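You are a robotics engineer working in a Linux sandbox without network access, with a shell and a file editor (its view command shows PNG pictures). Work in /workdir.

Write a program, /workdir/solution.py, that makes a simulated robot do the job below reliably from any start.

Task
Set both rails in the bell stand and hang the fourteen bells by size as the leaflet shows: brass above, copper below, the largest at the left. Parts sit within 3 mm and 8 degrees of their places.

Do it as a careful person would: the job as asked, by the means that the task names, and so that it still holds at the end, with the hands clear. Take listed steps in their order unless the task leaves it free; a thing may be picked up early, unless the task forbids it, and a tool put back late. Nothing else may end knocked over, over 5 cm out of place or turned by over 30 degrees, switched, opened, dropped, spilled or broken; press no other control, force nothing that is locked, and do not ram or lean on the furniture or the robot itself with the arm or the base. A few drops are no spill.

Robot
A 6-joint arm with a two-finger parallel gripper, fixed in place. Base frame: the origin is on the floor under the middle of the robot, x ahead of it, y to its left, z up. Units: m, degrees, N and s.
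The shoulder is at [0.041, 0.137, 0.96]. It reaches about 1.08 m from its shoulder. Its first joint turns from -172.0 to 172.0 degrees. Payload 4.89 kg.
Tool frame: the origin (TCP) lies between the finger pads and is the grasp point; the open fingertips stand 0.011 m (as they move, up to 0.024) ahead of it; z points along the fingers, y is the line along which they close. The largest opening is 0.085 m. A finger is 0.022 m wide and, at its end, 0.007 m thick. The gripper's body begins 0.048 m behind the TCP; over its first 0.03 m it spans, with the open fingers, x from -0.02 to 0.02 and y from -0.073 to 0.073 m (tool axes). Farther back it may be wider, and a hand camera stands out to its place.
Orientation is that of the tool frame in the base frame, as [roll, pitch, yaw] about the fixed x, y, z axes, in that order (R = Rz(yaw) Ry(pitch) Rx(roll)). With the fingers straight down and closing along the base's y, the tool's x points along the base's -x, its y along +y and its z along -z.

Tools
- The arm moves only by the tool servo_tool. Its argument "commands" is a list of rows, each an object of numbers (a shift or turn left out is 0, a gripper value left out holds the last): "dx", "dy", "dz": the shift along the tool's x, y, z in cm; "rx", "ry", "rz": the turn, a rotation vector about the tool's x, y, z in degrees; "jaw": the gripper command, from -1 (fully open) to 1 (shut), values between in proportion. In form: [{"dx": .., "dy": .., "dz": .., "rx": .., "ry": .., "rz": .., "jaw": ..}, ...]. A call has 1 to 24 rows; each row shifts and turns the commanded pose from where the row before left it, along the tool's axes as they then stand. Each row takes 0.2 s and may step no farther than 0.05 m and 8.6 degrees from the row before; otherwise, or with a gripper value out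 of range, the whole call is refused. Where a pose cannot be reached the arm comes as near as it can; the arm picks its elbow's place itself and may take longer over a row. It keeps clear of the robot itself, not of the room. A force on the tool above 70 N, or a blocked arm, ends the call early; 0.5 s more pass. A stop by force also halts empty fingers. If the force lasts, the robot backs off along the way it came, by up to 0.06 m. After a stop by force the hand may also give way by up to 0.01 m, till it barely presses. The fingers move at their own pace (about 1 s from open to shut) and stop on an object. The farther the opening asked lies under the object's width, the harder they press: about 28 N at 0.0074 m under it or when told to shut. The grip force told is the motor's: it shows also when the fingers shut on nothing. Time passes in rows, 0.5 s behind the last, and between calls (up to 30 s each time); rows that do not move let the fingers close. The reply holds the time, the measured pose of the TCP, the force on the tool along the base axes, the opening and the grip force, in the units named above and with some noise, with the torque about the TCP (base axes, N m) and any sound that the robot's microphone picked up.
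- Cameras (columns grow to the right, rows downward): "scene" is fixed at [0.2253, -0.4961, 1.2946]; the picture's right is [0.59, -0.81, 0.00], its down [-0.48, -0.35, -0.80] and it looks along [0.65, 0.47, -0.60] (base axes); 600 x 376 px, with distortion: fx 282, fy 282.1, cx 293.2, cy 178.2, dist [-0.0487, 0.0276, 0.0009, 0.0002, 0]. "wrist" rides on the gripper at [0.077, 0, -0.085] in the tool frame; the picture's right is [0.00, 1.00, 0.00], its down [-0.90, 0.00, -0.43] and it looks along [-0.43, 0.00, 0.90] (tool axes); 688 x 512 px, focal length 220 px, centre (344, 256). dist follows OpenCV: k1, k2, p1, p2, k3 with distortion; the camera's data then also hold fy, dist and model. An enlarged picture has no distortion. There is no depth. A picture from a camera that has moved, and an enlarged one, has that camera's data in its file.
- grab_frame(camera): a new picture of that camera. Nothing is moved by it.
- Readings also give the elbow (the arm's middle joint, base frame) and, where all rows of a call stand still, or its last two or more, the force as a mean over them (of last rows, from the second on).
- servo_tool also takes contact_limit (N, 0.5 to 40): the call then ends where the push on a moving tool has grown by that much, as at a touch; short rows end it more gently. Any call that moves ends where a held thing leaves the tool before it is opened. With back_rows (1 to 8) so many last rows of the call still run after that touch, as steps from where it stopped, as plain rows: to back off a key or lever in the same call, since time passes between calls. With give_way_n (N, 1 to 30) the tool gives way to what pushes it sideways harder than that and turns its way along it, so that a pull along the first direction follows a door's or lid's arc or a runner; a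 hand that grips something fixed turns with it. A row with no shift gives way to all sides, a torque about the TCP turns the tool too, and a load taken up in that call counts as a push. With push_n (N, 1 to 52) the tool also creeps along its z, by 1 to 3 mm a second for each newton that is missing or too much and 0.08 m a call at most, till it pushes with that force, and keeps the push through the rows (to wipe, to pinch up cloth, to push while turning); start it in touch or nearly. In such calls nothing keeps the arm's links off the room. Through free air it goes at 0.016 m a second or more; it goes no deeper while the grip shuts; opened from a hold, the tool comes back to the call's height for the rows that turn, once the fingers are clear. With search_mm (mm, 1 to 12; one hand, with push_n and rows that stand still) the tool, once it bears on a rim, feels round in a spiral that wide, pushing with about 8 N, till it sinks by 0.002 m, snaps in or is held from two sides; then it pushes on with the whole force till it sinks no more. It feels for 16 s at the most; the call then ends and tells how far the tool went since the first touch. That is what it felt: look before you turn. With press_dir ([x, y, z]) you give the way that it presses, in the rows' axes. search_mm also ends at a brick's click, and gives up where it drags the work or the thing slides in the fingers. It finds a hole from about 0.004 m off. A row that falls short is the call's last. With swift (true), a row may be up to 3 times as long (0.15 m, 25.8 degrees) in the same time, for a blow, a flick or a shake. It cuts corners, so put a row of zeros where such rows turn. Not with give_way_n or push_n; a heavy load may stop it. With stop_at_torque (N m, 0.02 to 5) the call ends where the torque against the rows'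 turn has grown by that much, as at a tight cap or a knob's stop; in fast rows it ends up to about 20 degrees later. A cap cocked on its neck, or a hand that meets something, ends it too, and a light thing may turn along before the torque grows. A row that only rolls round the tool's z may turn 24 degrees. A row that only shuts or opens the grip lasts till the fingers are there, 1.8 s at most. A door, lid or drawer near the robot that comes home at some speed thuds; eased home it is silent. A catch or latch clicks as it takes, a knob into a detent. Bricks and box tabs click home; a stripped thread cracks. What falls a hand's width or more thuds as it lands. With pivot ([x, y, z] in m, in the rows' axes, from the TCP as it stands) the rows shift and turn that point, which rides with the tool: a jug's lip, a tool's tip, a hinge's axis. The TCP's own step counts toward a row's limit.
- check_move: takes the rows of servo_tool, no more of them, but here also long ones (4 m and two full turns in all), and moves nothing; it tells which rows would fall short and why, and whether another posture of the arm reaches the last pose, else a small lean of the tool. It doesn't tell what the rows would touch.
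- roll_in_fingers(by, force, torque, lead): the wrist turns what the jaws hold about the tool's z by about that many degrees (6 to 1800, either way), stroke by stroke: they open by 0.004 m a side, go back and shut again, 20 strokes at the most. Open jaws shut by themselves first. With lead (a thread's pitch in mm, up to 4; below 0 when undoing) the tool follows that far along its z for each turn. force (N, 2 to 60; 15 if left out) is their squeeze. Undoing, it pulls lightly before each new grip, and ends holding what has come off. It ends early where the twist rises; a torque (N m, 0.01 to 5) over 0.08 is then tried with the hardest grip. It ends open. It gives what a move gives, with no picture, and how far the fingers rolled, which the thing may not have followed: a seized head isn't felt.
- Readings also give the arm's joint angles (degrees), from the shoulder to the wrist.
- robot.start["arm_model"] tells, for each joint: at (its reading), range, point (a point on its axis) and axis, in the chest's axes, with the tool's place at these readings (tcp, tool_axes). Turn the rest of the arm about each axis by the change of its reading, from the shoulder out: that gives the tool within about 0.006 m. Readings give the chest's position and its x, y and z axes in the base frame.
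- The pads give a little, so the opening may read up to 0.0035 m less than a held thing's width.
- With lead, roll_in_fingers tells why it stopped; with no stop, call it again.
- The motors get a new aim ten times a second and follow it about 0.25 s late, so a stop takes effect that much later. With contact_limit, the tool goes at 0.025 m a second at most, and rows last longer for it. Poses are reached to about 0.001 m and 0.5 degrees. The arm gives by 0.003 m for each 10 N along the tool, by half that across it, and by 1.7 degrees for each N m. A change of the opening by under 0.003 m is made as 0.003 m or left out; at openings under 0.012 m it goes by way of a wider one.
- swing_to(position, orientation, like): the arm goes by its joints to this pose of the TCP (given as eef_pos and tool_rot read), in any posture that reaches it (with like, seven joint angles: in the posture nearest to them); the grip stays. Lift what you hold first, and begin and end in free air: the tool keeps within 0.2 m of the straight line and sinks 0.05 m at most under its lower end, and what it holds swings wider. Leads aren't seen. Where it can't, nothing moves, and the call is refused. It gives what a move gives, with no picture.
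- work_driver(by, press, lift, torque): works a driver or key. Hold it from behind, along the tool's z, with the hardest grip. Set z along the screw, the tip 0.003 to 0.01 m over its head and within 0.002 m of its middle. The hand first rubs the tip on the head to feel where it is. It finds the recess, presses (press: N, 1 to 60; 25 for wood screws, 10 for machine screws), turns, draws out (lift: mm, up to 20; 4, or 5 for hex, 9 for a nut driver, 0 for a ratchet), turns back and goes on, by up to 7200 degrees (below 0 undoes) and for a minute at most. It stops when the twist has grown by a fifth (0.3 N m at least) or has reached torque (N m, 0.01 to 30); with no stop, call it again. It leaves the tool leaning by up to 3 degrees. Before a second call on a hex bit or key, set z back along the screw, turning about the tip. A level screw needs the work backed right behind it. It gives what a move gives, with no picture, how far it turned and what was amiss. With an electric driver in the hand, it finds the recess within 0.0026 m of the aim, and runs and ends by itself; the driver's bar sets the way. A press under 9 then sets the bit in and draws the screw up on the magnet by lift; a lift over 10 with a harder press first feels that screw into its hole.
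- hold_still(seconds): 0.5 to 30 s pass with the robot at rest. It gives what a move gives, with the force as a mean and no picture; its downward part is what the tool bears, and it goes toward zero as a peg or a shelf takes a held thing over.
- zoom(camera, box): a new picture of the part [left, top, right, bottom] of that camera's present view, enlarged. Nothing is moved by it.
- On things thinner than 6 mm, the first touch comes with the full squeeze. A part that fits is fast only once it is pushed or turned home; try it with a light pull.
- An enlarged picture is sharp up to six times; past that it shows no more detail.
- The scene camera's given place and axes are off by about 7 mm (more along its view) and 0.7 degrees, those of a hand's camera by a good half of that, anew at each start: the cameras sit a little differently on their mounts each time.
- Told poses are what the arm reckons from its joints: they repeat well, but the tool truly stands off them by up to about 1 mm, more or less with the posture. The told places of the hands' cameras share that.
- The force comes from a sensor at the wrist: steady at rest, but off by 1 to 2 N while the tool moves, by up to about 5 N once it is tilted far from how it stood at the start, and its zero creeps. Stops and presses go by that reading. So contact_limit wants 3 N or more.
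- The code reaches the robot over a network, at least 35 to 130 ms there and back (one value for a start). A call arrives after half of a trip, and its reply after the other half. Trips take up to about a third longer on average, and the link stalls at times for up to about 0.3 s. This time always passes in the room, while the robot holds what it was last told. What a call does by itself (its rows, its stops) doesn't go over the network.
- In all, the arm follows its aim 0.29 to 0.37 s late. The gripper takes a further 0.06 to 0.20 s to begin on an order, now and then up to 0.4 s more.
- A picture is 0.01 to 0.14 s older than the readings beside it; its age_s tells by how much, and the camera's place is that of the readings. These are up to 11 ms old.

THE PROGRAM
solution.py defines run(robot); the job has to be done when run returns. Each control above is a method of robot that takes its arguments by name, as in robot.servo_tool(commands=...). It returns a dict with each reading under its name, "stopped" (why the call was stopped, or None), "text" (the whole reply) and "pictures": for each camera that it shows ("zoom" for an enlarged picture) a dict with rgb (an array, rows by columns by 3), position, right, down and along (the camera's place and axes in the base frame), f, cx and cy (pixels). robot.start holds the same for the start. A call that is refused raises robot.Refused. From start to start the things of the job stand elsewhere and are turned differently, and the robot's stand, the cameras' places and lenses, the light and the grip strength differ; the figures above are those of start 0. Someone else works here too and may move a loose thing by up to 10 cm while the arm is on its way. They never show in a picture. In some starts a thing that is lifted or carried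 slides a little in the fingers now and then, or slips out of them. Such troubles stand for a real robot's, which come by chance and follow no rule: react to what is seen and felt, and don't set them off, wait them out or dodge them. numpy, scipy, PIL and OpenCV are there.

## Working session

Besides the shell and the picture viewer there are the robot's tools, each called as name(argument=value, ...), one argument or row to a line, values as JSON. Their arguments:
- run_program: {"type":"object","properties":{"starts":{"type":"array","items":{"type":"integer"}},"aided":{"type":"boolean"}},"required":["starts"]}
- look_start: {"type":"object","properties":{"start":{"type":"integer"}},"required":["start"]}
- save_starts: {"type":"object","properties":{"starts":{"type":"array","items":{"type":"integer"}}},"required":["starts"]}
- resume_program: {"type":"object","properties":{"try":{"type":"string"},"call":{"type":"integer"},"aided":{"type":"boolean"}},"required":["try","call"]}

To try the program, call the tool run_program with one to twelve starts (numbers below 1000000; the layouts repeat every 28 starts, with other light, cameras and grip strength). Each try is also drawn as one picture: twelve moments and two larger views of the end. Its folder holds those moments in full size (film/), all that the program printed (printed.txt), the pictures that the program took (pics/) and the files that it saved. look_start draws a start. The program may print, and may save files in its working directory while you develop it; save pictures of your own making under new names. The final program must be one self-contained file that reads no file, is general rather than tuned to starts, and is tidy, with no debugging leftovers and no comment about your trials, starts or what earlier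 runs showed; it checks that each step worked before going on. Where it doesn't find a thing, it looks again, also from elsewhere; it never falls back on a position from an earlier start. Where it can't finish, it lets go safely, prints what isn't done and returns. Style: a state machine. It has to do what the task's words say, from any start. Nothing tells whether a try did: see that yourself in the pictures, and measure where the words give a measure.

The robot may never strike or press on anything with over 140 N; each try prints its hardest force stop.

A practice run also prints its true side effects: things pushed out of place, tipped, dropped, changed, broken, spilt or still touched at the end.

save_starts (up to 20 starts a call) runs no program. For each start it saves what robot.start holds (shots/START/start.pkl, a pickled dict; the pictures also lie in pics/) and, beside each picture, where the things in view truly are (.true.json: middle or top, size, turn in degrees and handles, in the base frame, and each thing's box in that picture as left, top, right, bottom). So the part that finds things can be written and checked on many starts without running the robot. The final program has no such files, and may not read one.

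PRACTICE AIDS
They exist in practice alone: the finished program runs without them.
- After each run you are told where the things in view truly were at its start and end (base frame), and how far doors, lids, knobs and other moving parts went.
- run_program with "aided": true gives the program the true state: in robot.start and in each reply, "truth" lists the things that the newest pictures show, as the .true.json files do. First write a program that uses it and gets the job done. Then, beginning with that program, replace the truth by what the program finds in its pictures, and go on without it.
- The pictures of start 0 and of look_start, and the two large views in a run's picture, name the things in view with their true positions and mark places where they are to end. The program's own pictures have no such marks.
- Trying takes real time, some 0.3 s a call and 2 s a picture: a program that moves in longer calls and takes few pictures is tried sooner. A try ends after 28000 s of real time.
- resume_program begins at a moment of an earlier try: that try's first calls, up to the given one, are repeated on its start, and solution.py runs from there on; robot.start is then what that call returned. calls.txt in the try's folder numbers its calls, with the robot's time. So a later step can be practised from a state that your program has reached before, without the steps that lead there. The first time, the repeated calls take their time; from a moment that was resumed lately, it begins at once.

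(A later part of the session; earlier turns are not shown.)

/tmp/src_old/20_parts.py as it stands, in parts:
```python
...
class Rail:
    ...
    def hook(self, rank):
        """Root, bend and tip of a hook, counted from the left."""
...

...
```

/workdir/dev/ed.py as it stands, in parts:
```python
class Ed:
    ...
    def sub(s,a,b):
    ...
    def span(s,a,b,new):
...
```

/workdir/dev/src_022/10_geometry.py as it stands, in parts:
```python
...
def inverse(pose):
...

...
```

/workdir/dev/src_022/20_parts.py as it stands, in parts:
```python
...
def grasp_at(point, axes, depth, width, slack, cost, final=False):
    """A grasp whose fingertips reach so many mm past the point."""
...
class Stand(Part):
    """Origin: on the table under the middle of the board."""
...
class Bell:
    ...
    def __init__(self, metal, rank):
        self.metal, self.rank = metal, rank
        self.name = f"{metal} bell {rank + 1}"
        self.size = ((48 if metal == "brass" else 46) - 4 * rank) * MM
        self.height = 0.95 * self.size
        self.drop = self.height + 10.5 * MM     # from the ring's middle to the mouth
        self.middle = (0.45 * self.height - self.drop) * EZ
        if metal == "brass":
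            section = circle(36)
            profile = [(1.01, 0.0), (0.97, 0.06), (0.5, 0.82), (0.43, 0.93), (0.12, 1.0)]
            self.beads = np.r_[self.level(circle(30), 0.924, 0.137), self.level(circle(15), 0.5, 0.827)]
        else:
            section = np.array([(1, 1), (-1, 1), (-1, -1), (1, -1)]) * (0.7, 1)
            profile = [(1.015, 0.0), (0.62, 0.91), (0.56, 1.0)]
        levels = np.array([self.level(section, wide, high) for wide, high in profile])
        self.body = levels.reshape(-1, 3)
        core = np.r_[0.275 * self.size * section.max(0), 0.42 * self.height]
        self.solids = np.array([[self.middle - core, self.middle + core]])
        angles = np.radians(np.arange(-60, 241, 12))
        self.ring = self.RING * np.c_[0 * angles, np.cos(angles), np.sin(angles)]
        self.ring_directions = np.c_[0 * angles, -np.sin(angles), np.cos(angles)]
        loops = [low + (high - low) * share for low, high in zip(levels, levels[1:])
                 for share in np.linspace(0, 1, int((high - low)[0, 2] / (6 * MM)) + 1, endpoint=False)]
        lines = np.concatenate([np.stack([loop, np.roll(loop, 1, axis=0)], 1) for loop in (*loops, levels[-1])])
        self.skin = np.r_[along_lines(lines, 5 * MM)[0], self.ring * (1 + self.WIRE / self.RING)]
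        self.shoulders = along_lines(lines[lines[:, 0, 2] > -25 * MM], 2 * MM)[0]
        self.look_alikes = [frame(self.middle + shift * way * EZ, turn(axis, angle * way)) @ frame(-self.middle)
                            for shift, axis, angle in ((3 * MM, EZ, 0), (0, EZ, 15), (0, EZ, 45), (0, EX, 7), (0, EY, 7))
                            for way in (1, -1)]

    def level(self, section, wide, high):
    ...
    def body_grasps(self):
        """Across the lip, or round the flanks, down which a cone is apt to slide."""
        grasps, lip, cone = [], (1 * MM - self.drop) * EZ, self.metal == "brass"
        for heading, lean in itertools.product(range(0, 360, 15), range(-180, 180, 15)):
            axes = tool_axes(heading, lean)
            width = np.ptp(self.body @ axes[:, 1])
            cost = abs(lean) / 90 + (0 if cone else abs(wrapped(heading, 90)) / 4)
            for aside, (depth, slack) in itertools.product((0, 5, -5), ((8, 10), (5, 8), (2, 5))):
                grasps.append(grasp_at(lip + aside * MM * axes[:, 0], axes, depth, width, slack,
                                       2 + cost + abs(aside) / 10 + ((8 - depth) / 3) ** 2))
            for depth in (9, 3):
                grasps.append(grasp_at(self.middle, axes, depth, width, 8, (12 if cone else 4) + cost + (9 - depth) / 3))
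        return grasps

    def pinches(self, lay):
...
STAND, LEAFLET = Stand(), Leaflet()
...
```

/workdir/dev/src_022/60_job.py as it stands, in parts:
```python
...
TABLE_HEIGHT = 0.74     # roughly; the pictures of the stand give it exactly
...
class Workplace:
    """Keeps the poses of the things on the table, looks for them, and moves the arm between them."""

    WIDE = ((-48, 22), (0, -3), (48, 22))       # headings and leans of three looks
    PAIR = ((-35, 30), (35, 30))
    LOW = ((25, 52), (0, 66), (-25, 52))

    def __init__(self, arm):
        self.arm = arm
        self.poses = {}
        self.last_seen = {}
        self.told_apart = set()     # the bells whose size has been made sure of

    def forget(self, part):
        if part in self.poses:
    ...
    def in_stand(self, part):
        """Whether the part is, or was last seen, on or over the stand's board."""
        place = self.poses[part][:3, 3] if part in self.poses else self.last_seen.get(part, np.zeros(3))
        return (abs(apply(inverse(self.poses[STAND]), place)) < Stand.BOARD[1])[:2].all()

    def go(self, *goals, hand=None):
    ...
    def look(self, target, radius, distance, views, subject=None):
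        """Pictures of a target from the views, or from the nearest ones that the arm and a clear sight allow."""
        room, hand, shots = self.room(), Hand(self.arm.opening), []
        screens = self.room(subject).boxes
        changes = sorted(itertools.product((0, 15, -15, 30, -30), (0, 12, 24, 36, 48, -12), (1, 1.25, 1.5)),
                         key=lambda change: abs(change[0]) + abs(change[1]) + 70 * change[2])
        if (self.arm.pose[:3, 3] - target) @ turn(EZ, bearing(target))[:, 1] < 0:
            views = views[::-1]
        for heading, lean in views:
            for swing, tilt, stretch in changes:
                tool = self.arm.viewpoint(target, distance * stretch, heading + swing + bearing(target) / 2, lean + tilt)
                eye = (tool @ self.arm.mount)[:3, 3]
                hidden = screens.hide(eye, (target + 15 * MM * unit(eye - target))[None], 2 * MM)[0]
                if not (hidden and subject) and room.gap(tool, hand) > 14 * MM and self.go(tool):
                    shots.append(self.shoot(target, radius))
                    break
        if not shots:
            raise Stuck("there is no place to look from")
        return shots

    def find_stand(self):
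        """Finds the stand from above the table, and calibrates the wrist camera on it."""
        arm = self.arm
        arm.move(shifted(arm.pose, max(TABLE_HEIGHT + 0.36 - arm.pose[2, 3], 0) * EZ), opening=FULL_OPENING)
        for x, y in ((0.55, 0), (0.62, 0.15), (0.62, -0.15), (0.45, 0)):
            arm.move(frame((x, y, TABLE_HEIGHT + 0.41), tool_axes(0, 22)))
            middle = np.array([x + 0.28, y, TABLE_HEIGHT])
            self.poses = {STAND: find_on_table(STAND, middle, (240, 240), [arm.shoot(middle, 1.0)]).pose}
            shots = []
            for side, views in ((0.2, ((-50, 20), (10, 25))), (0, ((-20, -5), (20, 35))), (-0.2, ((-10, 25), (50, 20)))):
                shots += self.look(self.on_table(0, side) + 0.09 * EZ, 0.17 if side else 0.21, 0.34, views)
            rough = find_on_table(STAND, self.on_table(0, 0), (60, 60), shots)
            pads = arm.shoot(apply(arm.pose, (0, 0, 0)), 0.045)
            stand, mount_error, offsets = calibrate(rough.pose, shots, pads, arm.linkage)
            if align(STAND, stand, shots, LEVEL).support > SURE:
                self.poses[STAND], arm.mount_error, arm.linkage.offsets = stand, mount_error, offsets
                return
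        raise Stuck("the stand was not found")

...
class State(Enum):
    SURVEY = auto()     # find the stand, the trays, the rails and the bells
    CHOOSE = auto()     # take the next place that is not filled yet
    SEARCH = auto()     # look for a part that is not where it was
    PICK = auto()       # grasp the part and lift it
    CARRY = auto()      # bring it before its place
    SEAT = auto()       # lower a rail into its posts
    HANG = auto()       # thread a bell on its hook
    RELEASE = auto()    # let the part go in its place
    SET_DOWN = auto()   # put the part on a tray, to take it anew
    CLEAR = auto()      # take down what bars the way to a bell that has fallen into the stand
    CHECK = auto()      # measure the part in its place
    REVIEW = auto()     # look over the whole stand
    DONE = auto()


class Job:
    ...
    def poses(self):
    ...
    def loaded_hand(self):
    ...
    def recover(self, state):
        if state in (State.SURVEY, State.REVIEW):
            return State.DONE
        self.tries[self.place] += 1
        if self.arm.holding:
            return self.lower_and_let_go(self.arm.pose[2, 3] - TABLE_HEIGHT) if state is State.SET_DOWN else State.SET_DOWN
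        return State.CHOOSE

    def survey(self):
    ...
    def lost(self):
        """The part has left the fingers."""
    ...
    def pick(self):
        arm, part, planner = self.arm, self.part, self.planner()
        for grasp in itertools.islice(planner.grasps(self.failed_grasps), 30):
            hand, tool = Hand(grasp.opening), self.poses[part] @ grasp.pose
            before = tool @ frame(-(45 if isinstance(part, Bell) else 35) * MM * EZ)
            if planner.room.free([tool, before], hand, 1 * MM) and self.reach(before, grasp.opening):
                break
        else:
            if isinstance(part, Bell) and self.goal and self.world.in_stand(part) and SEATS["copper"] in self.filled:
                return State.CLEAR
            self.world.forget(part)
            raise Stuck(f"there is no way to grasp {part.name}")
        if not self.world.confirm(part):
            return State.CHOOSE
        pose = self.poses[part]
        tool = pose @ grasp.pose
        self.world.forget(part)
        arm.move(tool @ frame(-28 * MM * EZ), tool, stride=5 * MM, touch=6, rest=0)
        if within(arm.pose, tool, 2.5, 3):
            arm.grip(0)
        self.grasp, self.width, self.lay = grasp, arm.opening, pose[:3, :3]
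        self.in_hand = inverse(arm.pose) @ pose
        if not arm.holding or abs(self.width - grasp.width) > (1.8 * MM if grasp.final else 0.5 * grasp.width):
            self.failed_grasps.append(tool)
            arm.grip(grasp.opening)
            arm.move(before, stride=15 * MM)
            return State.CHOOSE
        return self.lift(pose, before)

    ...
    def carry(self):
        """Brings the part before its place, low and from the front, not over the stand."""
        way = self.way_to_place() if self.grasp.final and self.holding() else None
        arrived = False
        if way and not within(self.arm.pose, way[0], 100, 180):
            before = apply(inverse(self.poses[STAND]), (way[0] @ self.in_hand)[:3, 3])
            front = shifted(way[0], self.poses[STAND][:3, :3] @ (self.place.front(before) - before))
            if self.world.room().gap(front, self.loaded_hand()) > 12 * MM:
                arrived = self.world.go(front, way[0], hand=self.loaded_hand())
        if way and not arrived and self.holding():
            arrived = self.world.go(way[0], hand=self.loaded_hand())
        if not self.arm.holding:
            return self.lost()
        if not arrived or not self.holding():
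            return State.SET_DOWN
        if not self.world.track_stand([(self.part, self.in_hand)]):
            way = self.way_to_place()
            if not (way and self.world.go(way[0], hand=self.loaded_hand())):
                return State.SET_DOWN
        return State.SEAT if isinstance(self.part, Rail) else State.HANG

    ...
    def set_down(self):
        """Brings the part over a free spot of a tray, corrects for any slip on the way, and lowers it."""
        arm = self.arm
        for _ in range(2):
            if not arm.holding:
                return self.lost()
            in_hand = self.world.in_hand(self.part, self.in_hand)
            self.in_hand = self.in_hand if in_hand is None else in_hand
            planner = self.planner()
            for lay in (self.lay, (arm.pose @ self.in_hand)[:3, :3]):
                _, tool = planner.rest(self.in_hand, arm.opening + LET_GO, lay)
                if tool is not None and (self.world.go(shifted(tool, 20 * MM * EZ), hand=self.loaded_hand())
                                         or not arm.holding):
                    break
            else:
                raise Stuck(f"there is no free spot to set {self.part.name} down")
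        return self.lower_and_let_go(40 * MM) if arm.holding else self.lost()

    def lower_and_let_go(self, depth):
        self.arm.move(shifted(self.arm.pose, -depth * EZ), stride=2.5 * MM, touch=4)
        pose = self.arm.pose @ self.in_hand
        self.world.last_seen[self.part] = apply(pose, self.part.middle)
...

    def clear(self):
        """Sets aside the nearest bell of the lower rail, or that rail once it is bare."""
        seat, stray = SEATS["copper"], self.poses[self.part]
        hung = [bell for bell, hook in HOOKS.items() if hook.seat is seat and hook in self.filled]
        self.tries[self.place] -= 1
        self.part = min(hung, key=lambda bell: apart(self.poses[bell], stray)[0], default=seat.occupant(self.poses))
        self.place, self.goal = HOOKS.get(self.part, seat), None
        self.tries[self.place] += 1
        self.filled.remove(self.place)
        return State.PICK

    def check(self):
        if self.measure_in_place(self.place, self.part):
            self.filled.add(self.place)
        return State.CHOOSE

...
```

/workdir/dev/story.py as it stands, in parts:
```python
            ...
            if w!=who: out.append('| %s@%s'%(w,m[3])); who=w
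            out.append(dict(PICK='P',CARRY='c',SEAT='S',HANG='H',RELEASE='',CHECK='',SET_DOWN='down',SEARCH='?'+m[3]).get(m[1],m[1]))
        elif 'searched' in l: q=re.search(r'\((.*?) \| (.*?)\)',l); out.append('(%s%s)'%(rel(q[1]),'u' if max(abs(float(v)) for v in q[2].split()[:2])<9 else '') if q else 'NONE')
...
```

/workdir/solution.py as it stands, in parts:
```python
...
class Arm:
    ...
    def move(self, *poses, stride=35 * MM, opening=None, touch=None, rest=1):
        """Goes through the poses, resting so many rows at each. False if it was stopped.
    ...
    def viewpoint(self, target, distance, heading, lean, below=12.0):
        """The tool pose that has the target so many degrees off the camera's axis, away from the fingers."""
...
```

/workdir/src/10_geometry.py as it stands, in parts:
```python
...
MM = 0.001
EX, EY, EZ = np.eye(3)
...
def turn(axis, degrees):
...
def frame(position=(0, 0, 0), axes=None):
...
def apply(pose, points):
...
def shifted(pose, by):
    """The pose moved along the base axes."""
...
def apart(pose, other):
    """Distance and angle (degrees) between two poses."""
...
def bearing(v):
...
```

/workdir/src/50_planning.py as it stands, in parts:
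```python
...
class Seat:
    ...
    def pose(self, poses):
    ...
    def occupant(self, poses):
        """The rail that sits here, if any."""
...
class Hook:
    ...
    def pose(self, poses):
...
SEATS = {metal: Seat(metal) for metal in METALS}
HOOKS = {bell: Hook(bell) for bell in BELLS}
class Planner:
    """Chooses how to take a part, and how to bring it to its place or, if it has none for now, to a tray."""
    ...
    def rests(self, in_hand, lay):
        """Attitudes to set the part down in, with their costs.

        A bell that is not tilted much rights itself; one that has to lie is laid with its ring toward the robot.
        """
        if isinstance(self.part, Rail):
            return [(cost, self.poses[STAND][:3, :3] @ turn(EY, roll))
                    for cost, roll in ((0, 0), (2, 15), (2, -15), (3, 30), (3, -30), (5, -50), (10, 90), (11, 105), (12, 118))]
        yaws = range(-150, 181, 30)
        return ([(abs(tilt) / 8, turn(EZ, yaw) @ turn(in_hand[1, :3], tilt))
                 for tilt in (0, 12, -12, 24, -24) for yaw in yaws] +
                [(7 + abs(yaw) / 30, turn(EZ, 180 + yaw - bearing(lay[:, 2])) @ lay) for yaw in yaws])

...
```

```bash
cd /workdir && cat src/30_vision.py src/35_finding.py
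```

```text
# ------------------------------------------------------------------ pictures

DIRECTIONS = 12
CHANCE = 0.25       # the support that an outline finds anywhere


def sample(image, pixels):
    return cv2.remap(image, np.float32(pixels), None, cv2.INTER_LINEAR)


def colour_step(slope):
    """Size of a step in log colour; a change of hue counts more than one of light."""
    r, g, b = np.moveaxis(slope, -1, 0)
    return np.sqrt(((r + g + b) / 3) ** 2 + (r - g) ** 2 + ((r + g) / 2 - b) ** 2)


def edge_strength(gx, gy, nx, ny):
    """0 to 1: how plainly the slopes tell of an edge with that normal."""
    strength = np.maximum(colour_step(gx * nx + gy * ny) - colour_step(gx * ny - gy * nx), 0)
    return strength / (strength + 0.03)


class Shot:
    """A picture of the wrist camera, with the poses of camera and tool and the distance of its subject."""

    def __init__(self, picture, camera, tool, opening, distance):
        rgb = np.float32(picture["rgb"])
        self.f = float(picture["f"])
        self.centre = np.array([picture["cx"], picture["cy"]]) - 0.5
        self.size = np.array(rgb.shape[1::-1])
        self.camera, self.tool, self.distance = camera, tool, distance
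        self.pads = Pads(opening)
        self.log = np.log(cv2.GaussianBlur(rgb, (0, 0), 0.8) + 16)
        self.slopes = [cv2.Sobel(self.log, cv2.CV_32F, *order, scale=0.125) for order in ((1, 0), (0, 1))]
        self.spread = {}
        self.set_screens({})

    @property
    def eye(self):
        return self.camera[:3, 3]

    def set_screens(self, poses):
        """Tells which parts, besides the hand, may stand in the way."""
        self.screens, self.screens_for = {self.pads: self.tool, **poses}, {}

    def project(self, points):
        """Pixels and depths of points of the base frame."""
        local = (points - self.eye) @ self.camera[:3, :3]
        depth = np.maximum(local[..., 2], 1e-4)
        return self.centre + self.f * local[..., :2] / depth[..., None], depth

    def shows(self, points, part=None):
        """Which points are in the picture and not hidden by anything but the part itself."""
        if part not in self.screens_for:
            others = [(pose, other.solids) for other, pose in self.screens.items() if other is not part]
            self.screens_for[part] = Boxes(*others) if others else None
        pixels, _ = self.project(points)
        seen = ((pixels > 2) & (pixels < self.size - 3)).all(1)
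        if self.screens_for[part]:
            seen[seen] = ~self.screens_for[part].hide(self.eye, points[seen], 0.8 * MM)
        return seen

    def outline(self, part, pose):
        """The points of a part's outline that are in view, and the outline's normals there."""
        points, directions = part.outline(apply(inverse(pose), self.eye))
        points, directions = apply(pose, points), directions @ pose[:3, :3].T
        seen = self.shows(points, part)
        return points[seen], unit(np.cross(directions[seen], points[seen] - self.eye))

    def spread_edges(self, radius):
        """For each of a few directions, a map of the edges within so many pixels."""
        if radius not in self.spread:
            discs = [cv2.getStructuringElement(cv2.MORPH_ELLIPSE, (2 * r + 1,) * 2) for r in (radius // 2, radius)]
            maps = []
            for angle in np.float32(np.arange(DIRECTIONS) * np.pi / DIRECTIONS):
                edges = np.uint8(127 * edge_strength(*self.slopes, np.cos(angle), np.sin(angle)) ** 2)
                maps.append(np.pad(sum(cv2.dilate(edges, disc) for disc in discs)[1:-1, 1:-1], 1))
            self.spread[radius] = np.array(maps)
        return self.spread[radius]

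    def stands_out(self, points):
        """0 to 1: how much the colour at each point differs from that all around it."""
        shrink = min(self.distance / self.f / (2.5 * MM), 1)
        small = cv2.resize(self.log, None, fx=shrink, fy=shrink, interpolation=cv2.INTER_AREA)
        ground = cv2.medianBlur(np.uint8(45 * small), 37) / np.float32(45)
        contrast = np.minimum(colour_step(small - ground) / 0.5, 1)
        pixels = (self.project(points)[0] + 0.5) * shrink - 0.5
        return ndimage.map_coordinates(cv2.GaussianBlur(contrast, (0, 0), 1), pixels.T[::-1], order=1)


def scan(part, pose, shots, offsets, tolerance, most):
    """A rough score for a part at the pose, shifted by each of the offsets."""
    total, count = np.zeros(len(offsets)), 0
    for shot in shots:
        points, normals = shot.outline(part, pose)
        some = slice(None, None, len(points) // most + 1)
        axes = shot.camera[:3, :3]
        direction = np.int32(np.round(bearing((normals[some] @ axes).T) * DIRECTIONS / 180)) % DIRECTIONS
        x, y, z = np.float32((points[some] - shot.eye) @ axes).T[:, None] + np.float32(offsets @ axes).T[..., None]
        scale = shot.f / np.maximum(z, 0.01)
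        column, row = (np.int32(np.clip(side * scale + np.float32(centre + 0.5), 0, int(size) - 1))
                       for side, centre, size in zip((x, y), shot.centre, shot.size))
        radius = int(np.clip(round(tolerance * MM * shot.f / shot.distance), 1, 24))
        total += shot.spread_edges(radius)[direction, row, column].sum(1)
        count += len(direction)
    return total / 255 / max(count, most * len(shots) / 2)


def best_guesses(part, poses, shots, offsets, tolerance, most=60):
    """Each of the poses at its best offset, with its score; the best comes first."""
    guesses = []
    for pose in poses:
        scores = scan(part, pose, shots, offsets, tolerance, most)
        guesses.append((scores.max(), shifted(pose, offsets[scores.argmax()])))
    return sorted(guesses, key=lambda guess: -guess[0])


class EdgeSearch:
    """The edges that a picture holds on short lines across a part's outline."""

    def __init__(self, part, pose, shot, reach):
        self.points, self.normals = shot.outline(part, pose)
        self.count = len(self.points)
        if not self.count:
            return
        pixels, depth = shot.project(self.points)
        flat = (self.normals @ shot.camera[:3, :3])[:, :2]
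        self.pixel = depth / shot.f * np.linalg.norm(flat, axis=1)        # metres to a pixel
        flat = unit(flat)[:, None]
        span = int(np.clip(reach / np.median(self.pixel), 3, 60))
        steps = np.arange(-span - 1, span + 2)
        slopes = [sample(slope, pixels[:, None] + steps[:, None] * flat) for slope in shot.slopes]
        strength = edge_strength(*slopes, np.float32(flat[..., :1]), np.float32(flat[..., 1:]))
        before, here, after = strength[:, :-2], strength[:, 1:-1], strength[:, 2:]
        peaks = np.where((here > before) & (here >= after), here, 0)
        exact = steps[1:-1] + 0.5 * np.clip((after - before) / np.maximum(2 * here - before - after, 1e-6), -1, 1)
        best = np.argsort(-peaks, axis=1)[:, :6]
        self.strength = np.take_along_axis(peaks, best, 1)
        self.offsets = np.take_along_axis(exact, best, 1) * self.pixel[:, None]

    def levers(self, origin):
        """How each outline point moves across the outline as its part is nudged."""
        return np.c_[self.normals, np.cross(self.points - origin, self.normals)]

    def pull(self, moved, blur):
        """Offset of the likeliest edge for each point, and how well it fits (0 to 1)."""
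        blur = np.maximum(blur, 0.8 * self.pixel)[:, None]
        fit = self.strength * np.exp(-0.5 * np.minimum(((self.offsets - moved[:, None]) / blur) ** 2, 50))
        best = (fit * self.strength ** np.clip(blur / self.pixel[:, None] - 1, 0, 2)).argmax(1)[:, None]
        return np.take_along_axis(self.offsets, best, 1)[:, 0], np.take_along_axis(fit, best, 1)[:, 0]


def settle(searches, levers, off_prior, freedom, reach):
    """The step of the unknowns that lays the outlines on the edges."""
    step = np.zeros(len(freedom))
    for blur in reach * np.array([0.6, 0.45, 0.3, 0.2]):
        matrix, vector = np.diag(freedom ** -2.0), -off_prior / freedom ** 2
        for search, lever in zip(searches, levers):
            offsets, fit = search.pull(lever @ step, blur)
            weights = fit ** 2 / (4 * (blur ** 2 + search.pixel ** 2))
            matrix = matrix + lever.T @ (lever * weights[:, None])
            vector = vector + lever.T @ (weights * offsets)
        step = np.linalg.solve(matrix, vector)
    return step


@dataclass
class Fit:
    """A part's pose, and how well the pictures bear it out."""

    pose: np.ndarray
    support: float      # 0 to 1
    count: int          # of the outline's points that are in view
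    seen: float         # their share of the whole outline

    @property
    def worth(self):
        """What counts between rival poses: one that is mostly hidden explains little."""
        return (self.support - CHANCE) * (self.count if self.support > CHANCE else 1)


def align(part, pose, shots, freedom, reaches=(5, 3, 1.5), prior=None, slack=0.25):
    """Fits a part's pose to the edges of the pictures.

    The camera's place is a little off in each picture, so each may shift by itself (slack, mm).
    """
    prior = pose if prior is None else prior
    slips = np.zeros((len(shots), 3))
    freedom = np.r_[freedom, np.full(slips.size, slack * MM)]

    def searches_within(reach):
        searches = [EdgeSearch(part, shifted(pose, slip), shot, reach) for shot, slip in zip(shots, slips)]
        return {index: search for index, search in enumerate(searches) if search.count}

    for reach in np.array(reaches) * MM:
        searches = searches_within(reach)
        levers = [np.c_[search.levers(pose[:3, 3]), np.kron(np.eye(len(shots))[index], search.normals)]
                  for index, search in searches.items()]
        step = settle(searches.values(), levers, np.r_[difference(pose, prior), slips.ravel()], freedom, reach)
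        pose, slips = nudged(pose, step[:6]), slips + step[6:].reshape(-1, 3)
    fits = [search.pull(np.zeros(search.count), 0.5 * MM)[1] for search in searches_within(1.5 * MM).values()]
    count, whole = sum(map(len, fits)), sum(len(part.outline(apply(inverse(pose), shot.eye))[0]) for shot in shots)
    return Fit(pose, sum(fit.sum() for fit in fits) / max(count, 30 * len(shots)), count, count / max(whole, 1))


def best_fit(fits):
    return max(fits, key=lambda fit: fit.worth)


def calibrate(stand, shots, pad_shot, linkage):
    """Fits the stand's pose together with the way the camera sits on its mount and the offsets of the arm's hinges.

    The shots are corrected in place. Returns these three things.
    """
    prior, correction, offsets = stand, np.eye(4), np.zeros(4)
    freedom = np.r_[leeway(20, (0.02, 0.02, 5)), leeway(4, 0.6), np.radians([0.1, 0.1, 0.2, 0.2])]
    for reach in np.array([12, 9, 6, 6, 4, 4, 3, 3, 2, 1.5]) * MM:
        sights = [(1, shot, EdgeSearch(STAND, stand, shot, reach)) for shot in shots]
        if reach < 7 * MM:
            sights.append((0, pad_shot, EdgeSearch(pad_shot.pads, pad_shot.tool, pad_shot, reach / 2)))
        searches, levers = [], []
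        for on_stand, shot, search in sights:
            if search.count:
                on_camera = (search.levers(shot.eye).reshape(-1, 2, 3) @ shot.camera[:3, :3]).reshape(-1, 6)
                on_hinges = np.array([search.levers(point)[:, 3:] @ axis for point, axis in linkage.hinges(shot.tool)])
                levers.append(np.c_[on_stand * search.levers(stand[:3, 3]), -on_camera, -on_stand * on_hinges.T])
                searches.append(search)
        off_prior = np.r_[difference(stand, prior), difference(correction, np.eye(4)), offsets]
        step = settle(searches, levers, off_prior, freedom, reach)
        stand, change, offsets = nudged(stand, step[:6]), nudged(np.eye(4), step[6:12]), offsets + step[12:]
        correction, pad_shot.camera = correction @ change, pad_shot.camera @ change
        for shot in shots:
            shot.camera = swung(linkage.hinges(shot.tool), step[12:]) @ shot.camera @ change
    return stand, correction, offsets


# ------------------------------------------------------------------ finding things

# The supports from which a fit is believed:
LIKELY = 0.34       # for a tray or the leaflet, which are partly hidden
SURE = 0.44         # for a part in a wide picture
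CLOSE = 0.48        # for a part in a close picture, where it is expected
PLAIN = 0.55        # for a part that might have been anywhere
LEVEL = leeway((8, 8, 1), (0.2, 0.2, 5))
UPRIGHT = leeway(8, (1, 1, 30))
FREE = leeway(8, 25)
FINE = (4, 2.5, 1.5, 1)     # reaches for aligning a part in a close picture, mm


def polish(part, pose, shots, freedom):
    """Aligns a part, and tries the nearby poses that look much the same."""
    best = align(part, pose, shots, freedom)
    for _ in range(3):
        other = best_fit(align(part, best.pose @ change, shots, freedom, (3, 2, 1.5), prior=pose)
                         for change in part.look_alikes)
        best, gain = best_fit([best, other]), other.worth - best.worth
        if gain < 0.012 * best.count:
            break
    return best


def find_on_table(part, middle, half, shots):
    """The best fit of a part that stands roughly square to the robot, within half (mm) of the middle."""
    cells = around((*((np.array(half) - 1) // 60 * 60), 0), 120)
    poses = [frame(middle + cell, turn(EZ, yaw)) for cell in cells for yaw in range(-20, 21, 2)]
    fits = []
    for _, rough in best_guesses(part, poses, shots, around((60, 60, 0), 6), 7, 150)[:3]:
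        poses = [rough @ frame(axes=turn(EZ, yaw)) for yaw in np.arange(-3, 3.1, 0.75)]
        _, pose = best_guesses(part, poses, shots, around((14, 14, 0), 2), 3, 150)[0]
        fits.append(align(part, pose, shots, LEVEL))
    return best_fit(fits)


def find_bars(bar, middle, shots, attitudes, height):
    """Poses at which a bar might cross the upright plane through the middle pose's x axis, the likeliest first."""
    scores, poses = [], []
    for x in np.arange(-150, 151, 30) * MM:
        base = middle @ frame((x, 0, 0.65 * height * MM))
        points = apply(middle, grid((-15, 12), (0, 0), (7, height), 3) + x * EX)
        table = np.array([scan(bar, base @ frame(axes=axes), shots, points - base[:3, 3], 3, 60) for axes in attitudes])
        scores += list(table.max(0))
        poses += [frame(point, base[:3, :3] @ attitudes[best]) for point, best in zip(points, table.argmax(0))]
    poses = np.array(poses)[np.argsort(scores)[::-1]]
    while len(poses):
        yield poses[0]
        poses = poses[np.linalg.norm((poses - poses[0])[:, :3, 3], axis=1) > 10 * MM]


def find_rails(middle, shots, known, yaws, slopes, rolls, height):
    """Fits for rails that lie across the middle pose's x axis, other than the known ones; the best comes first."""
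    rail, guesses, fits = Rail(), [], []

    def is_new(pose):
        return not any(same_bar(pose, other) for other in known + [fit.pose for fit in fits])

    def shows_hooks(pose):
        tips = Rail.HOOKS[:, 2]
        return np.mean([shot.shows(apply(pose, tips)) & ~rail.shape.hide(apply(inverse(pose), shot.eye), tips, 0)
                        for shot in shots]) > 0.3

    attitudes = [turn(EZ, yaw) @ turn(EX, slope) @ turn(EY, roll) for yaw in yaws for slope in slopes for roll in rolls]
    for bar in itertools.islice(filter(is_new, find_bars(rail.bare, middle, shots, attitudes, height)), 36):
        poses = filter(shows_hooks, (bar @ frame(axes=turn(EY, roll)) for roll in range(0, 360, 15)))
        guesses += best_guesses(rail, poses, shots, around((6, 120, 6), 3) @ bar[:3, :3].T, 2.5, 100)[:1]
    tried = [polish(rail, pose, shots, FREE) for _, pose in sorted(guesses, key=lambda guess: -guess[0])[:12]]
    for fit in sorted(tried, key=lambda fit: -fit.worth):
        if fit.support > CLOSE and shows_hooks(fit.pose) and is_new(fit.pose):
            fits.append(fit)
    return fits


def same_bar(pose, other):
    x, _, z = apply(inverse(other), pose[:3, 3])
    return np.hypot(x, z) < 13 * MM and abs(pose[:3, 1] @ other[:3, 1]) > 0.995


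def blobs(shots, middle, half):
    """Places on the table round the middle where something stands out in all pictures, the plainest first."""
    step = 4
    points = middle + grid((-half, half), (-half, half), (8, 56), step)
    votes, voters = np.zeros(len(points)), np.zeros(len(points))
    for shot in shots:
        seen = np.concatenate([shot.shows(some) for some in np.array_split(points, 100)])
        votes += seen * np.log(shot.stands_out(points) + 0.02)
        voters += seen
    side = 2 * half // step + 1
    solid = np.where(voters > 1, np.exp(2 * votes / np.maximum(voters, 1)), 0).reshape(side, side, -1)
    solid = ndimage.gaussian_filter(solid, 7 / step, mode="constant").ravel()
    points, places = points[np.argsort(-solid)[:(solid > 0.12).sum()]], []
    while len(points):
        places.append(points[0])
        points = points[np.hypot(*(points - points[0]).T[:2]) > 18 * MM]
    return places


def attitudes(bell, fallen):
    """Ways in which a bell may stand, or lie when it has fallen."""
    if not fallen:
        return [turn(EZ, yaw) for yaw in range(0, 180, 45 if bell.metal == "brass" else 20)]
    return [turn(EZ, heading) @ turn(EY, tilt) @ turn(EZ, roll)
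            for tilt, step in ((0, 200), (25, 60), (50, 30), (77, 24), (102, 18), (130, 30))
            for heading in range(0, 360, step) for roll in range(0, 180, 45)]


def bells_at(spot, bells, shots, fallen):
    """Fits for those of the bells that might be at the spot."""
    guesses, fits = [], {}
    for bell in bells:
        poses = [frame(spot - axes @ bell.middle, axes) for axes in attitudes(bell, fallen)]
        best = best_guesses(bell, poses, shots, around(12, 3), 2.5)[:6 if fallen else 1]
        guesses += [(score, pose, bell) for score, pose in best]
    least = max(0.42, 0.8 * max(score for score, _, _ in guesses))
    for score, pose, bell in guesses:
        if score > least:
            fit = align(bell, pose, shots, FREE if fallen else UPRIGHT, (5, 4, 3, 1.5))
            fits[bell] = best_fit([fit, fits.get(bell, fit)])
    return fits
```

```bash
cd /workdir && PYTHONPATH=dev python - <<'E'
from ed import Ed
with Ed('src/10_geometry.py') as e:
    e.t='''"""Sets both rails in the bell stand and hangs the fourteen bells by size: brass above, copper below, largest left.

Things are found by fitting the outlines of their shapes to the edges in pictures of the wrist camera. Grasps and
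ways are planned against the same shapes. The state machine, Job, is at the end of the file.
"""

'''+e.t
with Ed('src/20_parts.py') as e:
    e.sub('''        self.look_alikes = [frame(self.middle + shift * way * EZ, turn(axis, angle * way)) @ frame(-self.middle)
                            for shift, axis, angle in ((3 * MM, EZ, 0), (0, EZ, 15), (0, EZ, 45), (0, EX, 7), (0, EY, 7))
                            for way in (1, -1)]
''','''        changes = ((3 * MM, EZ, 0), (0, EZ, 15), (0, EZ, 45), (0, EX, 7), (0, EY, 7))
        self.look_alikes = [frame(self.middle + shift * way * EZ, turn(axis, angle * way)) @ frame(-self.middle)
                            for shift, axis, angle in changes for way in (1, -1)]
''')
    e.sub('''                grasps.append(grasp_at(self.middle, axes, depth, width, 8, (12 if cone else 4) + cost + (9 - depth) / 3))
''','''                grasps.append(grasp_at(self.middle, axes, depth, width, 8,
                                       (12 if cone else 4) + cost + (9 - depth) / 3))
''')
with Ed('src/50_planning.py') as e:
    e.sub('''            return [(cost, self.poses[STAND][:3, :3] @ turn(EY, roll))
                    for cost, roll in ((0, 0), (2, 15), (2, -15), (3, 30), (3, -30), (5, -50), (10, 90), (11, 105), (12, 118))]
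''','''            costs = {0: 0, 15: 2, -15: 2, 30: 3, -30: 3, -50: 5, 90: 10, 105: 11, 118: 12}
            return [(cost, self.poses[STAND][:3, :3] @ turn(EY, roll)) for roll, cost in costs.items()]
''')
with Ed('src/60_job.py') as e:
    e.sub('''        """Whether the part is, or was last seen, on or over the stand's board."""''','''        """Whether the part is, or was last seen, over the stand's board or close behind it."""''')
    e.sub('''        return (abs(apply(inverse(self.poses[STAND]), place)) < Stand.BOARD[1])[:2].all()
''','''        x, y, _ = apply(inverse(self.poses[STAND]), place)
        return Stand.BOARD[0, 0] < x < Stand.BOARD[1, 0] + 30 * MM and abs(y) < Stand.BOARD[1, 1]
''')
    e.sub('''                tool = self.arm.viewpoint(target, distance * stretch, heading + swing + bearing(target) / 2, lean + tilt)
''','''                toward = heading + swing + bearing(target) / 2
                tool = self.arm.viewpoint(target, distance * stretch, toward, lean + tilt)
''')
    e.sub('''            for side, views in ((0.2, ((-50, 20), (10, 25))), (0, ((-20, -5), (20, 35))), (-0.2, ((-10, 25), (50, 20)))):
''','''            for side, views in self.ALONG_STAND.items():
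''')
    e.sub('''    WIDE = ((-48, 22), (0, -3), (48, 22))       # headings and leans of three looks
    PAIR = ((-35, 30), (35, 30))
    LOW = ((25, 52), (0, 66), (-25, 52))
''','''    # Sets of views, each a heading and a lean of the tool.
    WIDE = ((-48, 22), (0, -3), (48, 22))
    PAIR = ((-35, 30), (35, 30))
    LOW = ((25, 52), (0, 66), (-25, 52))
    ALONG_STAND = {0.2: ((-50, 20), (10, 25)), 0: ((-20, -5), (20, 35)), -0.2: ((-10, 25), (50, 20))}
''')
    e.sub('''        if self.arm.holding:
            return self.lower_and_let_go(self.arm.pose[2, 3] - TABLE_HEIGHT) if state is State.SET_DOWN else State.SET_DOWN
        return State.CHOOSE
''','''        if not self.arm.holding:
            return State.CHOOSE
        return State.LET_GO if state is State.SET_DOWN else State.SET_DOWN
''')
    e.sub('''        if state in (State.SURVEY, State.REVIEW):''','''        """The state that follows on one that could not be carried out."""
        if state in (State.SURVEY, State.LET_GO, State.REVIEW):''')
    e.sub('''    SET_DOWN = auto()   # put the part on a tray, to take it anew
''','''    SET_DOWN = auto()   # bring the part over a tray, to take it anew from there
    LET_GO = auto()     # lower it until it rests, and open the fingers
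''')
    e.sub('''        """Brings the part over a free spot of a tray, corrects for any slip on the way, and lowers it."""''','''        """Brings the part over a free spot of a tray, and corrects for any slip on the way."""''')
    e.sub('''        return self.lower_and_let_go(40 * MM) if arm.holding else self.lost()

    def lower_and_let_go(self, depth):
        self.arm.move(shifted(self.arm.pose, -depth * EZ), stride=2.5 * MM, touch=4)
''','''        return State.LET_GO if arm.holding else self.lost()

    def let_go(self):
        height = apply(self.arm.pose, self.loaded_hand().points)[:, 2].min() - self.poses[STAND][2, 3]
        self.arm.move(shifted(self.arm.pose, -(height + 12 * MM) * EZ), stride=2.5 * MM, touch=4)
''')
    e.sub('''            if isinstance(part, Bell) and self.goal and self.world.in_stand(part) and SEATS["copper"] in self.filled:
''','''            if isinstance(part, Bell) and self.goal and self.shut_in():
''')
    e.span('    def clear(self):','    def check(self):','''    def lower_row(self):
        """The bells that hang on the lower rail, and last that rail; nothing if it is not set."""
        seat = SEATS["copper"]
        hung = [bell for bell, hook in HOOKS.items() if hook.seat is seat and hook in self.filled]
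        return [*hung, seat.occupant(self.poses)] if seat in self.filled else []

    def shut_in(self):
        """Whether the part lies in the stand, and could be grasped but for the lower row."""
        row = self.lower_row()
        cleared = {part: pose for part, pose in self.poses.items() if part not in row}
        grasps = Planner(self.arm.linkage, cleared, self.part, None).grasps(self.failed_grasps)
        return bool(row) and self.world.in_stand(self.part) and any(grasps)

    def clear(self):
        """Sets aside the nearest bell of the lower rail, or that rail once it is bare."""
        (*hung, rail), stray = self.lower_row(), self.poses[self.part]
        self.tries[self.place] -= 1
        self.part = min(hung, key=lambda bell: apart(self.poses[bell], stray)[0], default=rail)
        self.place, self.goal = HOOKS.get(self.part, SEATS["copper"]), None
        self.tries[self.place] += 1
        self.filled.remove(self.place)
        return State.PICK

''')
E
awk 'length>120{print FILENAME": "FNR}' src/*.py; dev/build.sh final; python -m pyflakes solution.py; dev/build.sh; grep -n "LET_GO" src/*.py | head -20
```

```text
1974 solution.py
2051 solution.py
src/50_planning.py:6:LET_GO = 5.5 * MM   # how far the fingers open to let a part go
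src/50_planning.py:189:        hand = empty_hand(width + LET_GO)
src/50_planning.py:259:            return self.DETOUR * grasp.final + self.rest(in_hand, grasp.width + LET_GO, pose[:3, :3])[0]
src/60_job.py:353:    LET_GO = auto()     # lower it until it rests, and open the fingers
src/60_job.py:396:        if state in (State.SURVEY, State.LET_GO, State.REVIEW):
src/60_job.py:401:        return State.LET_GO if state is State.SET_DOWN else State.SET_DOWN
src/60_job.py:455:        self.arm.grip(max(self.width + LET_GO, 14 * MM))
src/60_job.py:591:                _, tool = planner.rest(self.in_hand, arm.opening + LET_GO, lay)
src/60_job.py:597:        return State.LET_GO if arm.holding else self.lost()
python3.13: No module named pyflakes
```

```bash
cd /workdir && sed -i 's/State\.LET_GO/State.LOWER/g; s/    LET_GO = auto()     #/    LOWER = auto()      #/; s/def let_go(self)/def lower(self)/' src/60_job.py && sed -i "s/SET_DOWN='down',/SET_DOWN='down',LOWER='',/" dev/story.py && dev/build.sh && df -h /workdir | tail -1
```

```text
2051 solution.py
/dev/vda        252G  7.5G   74G  10% /
```

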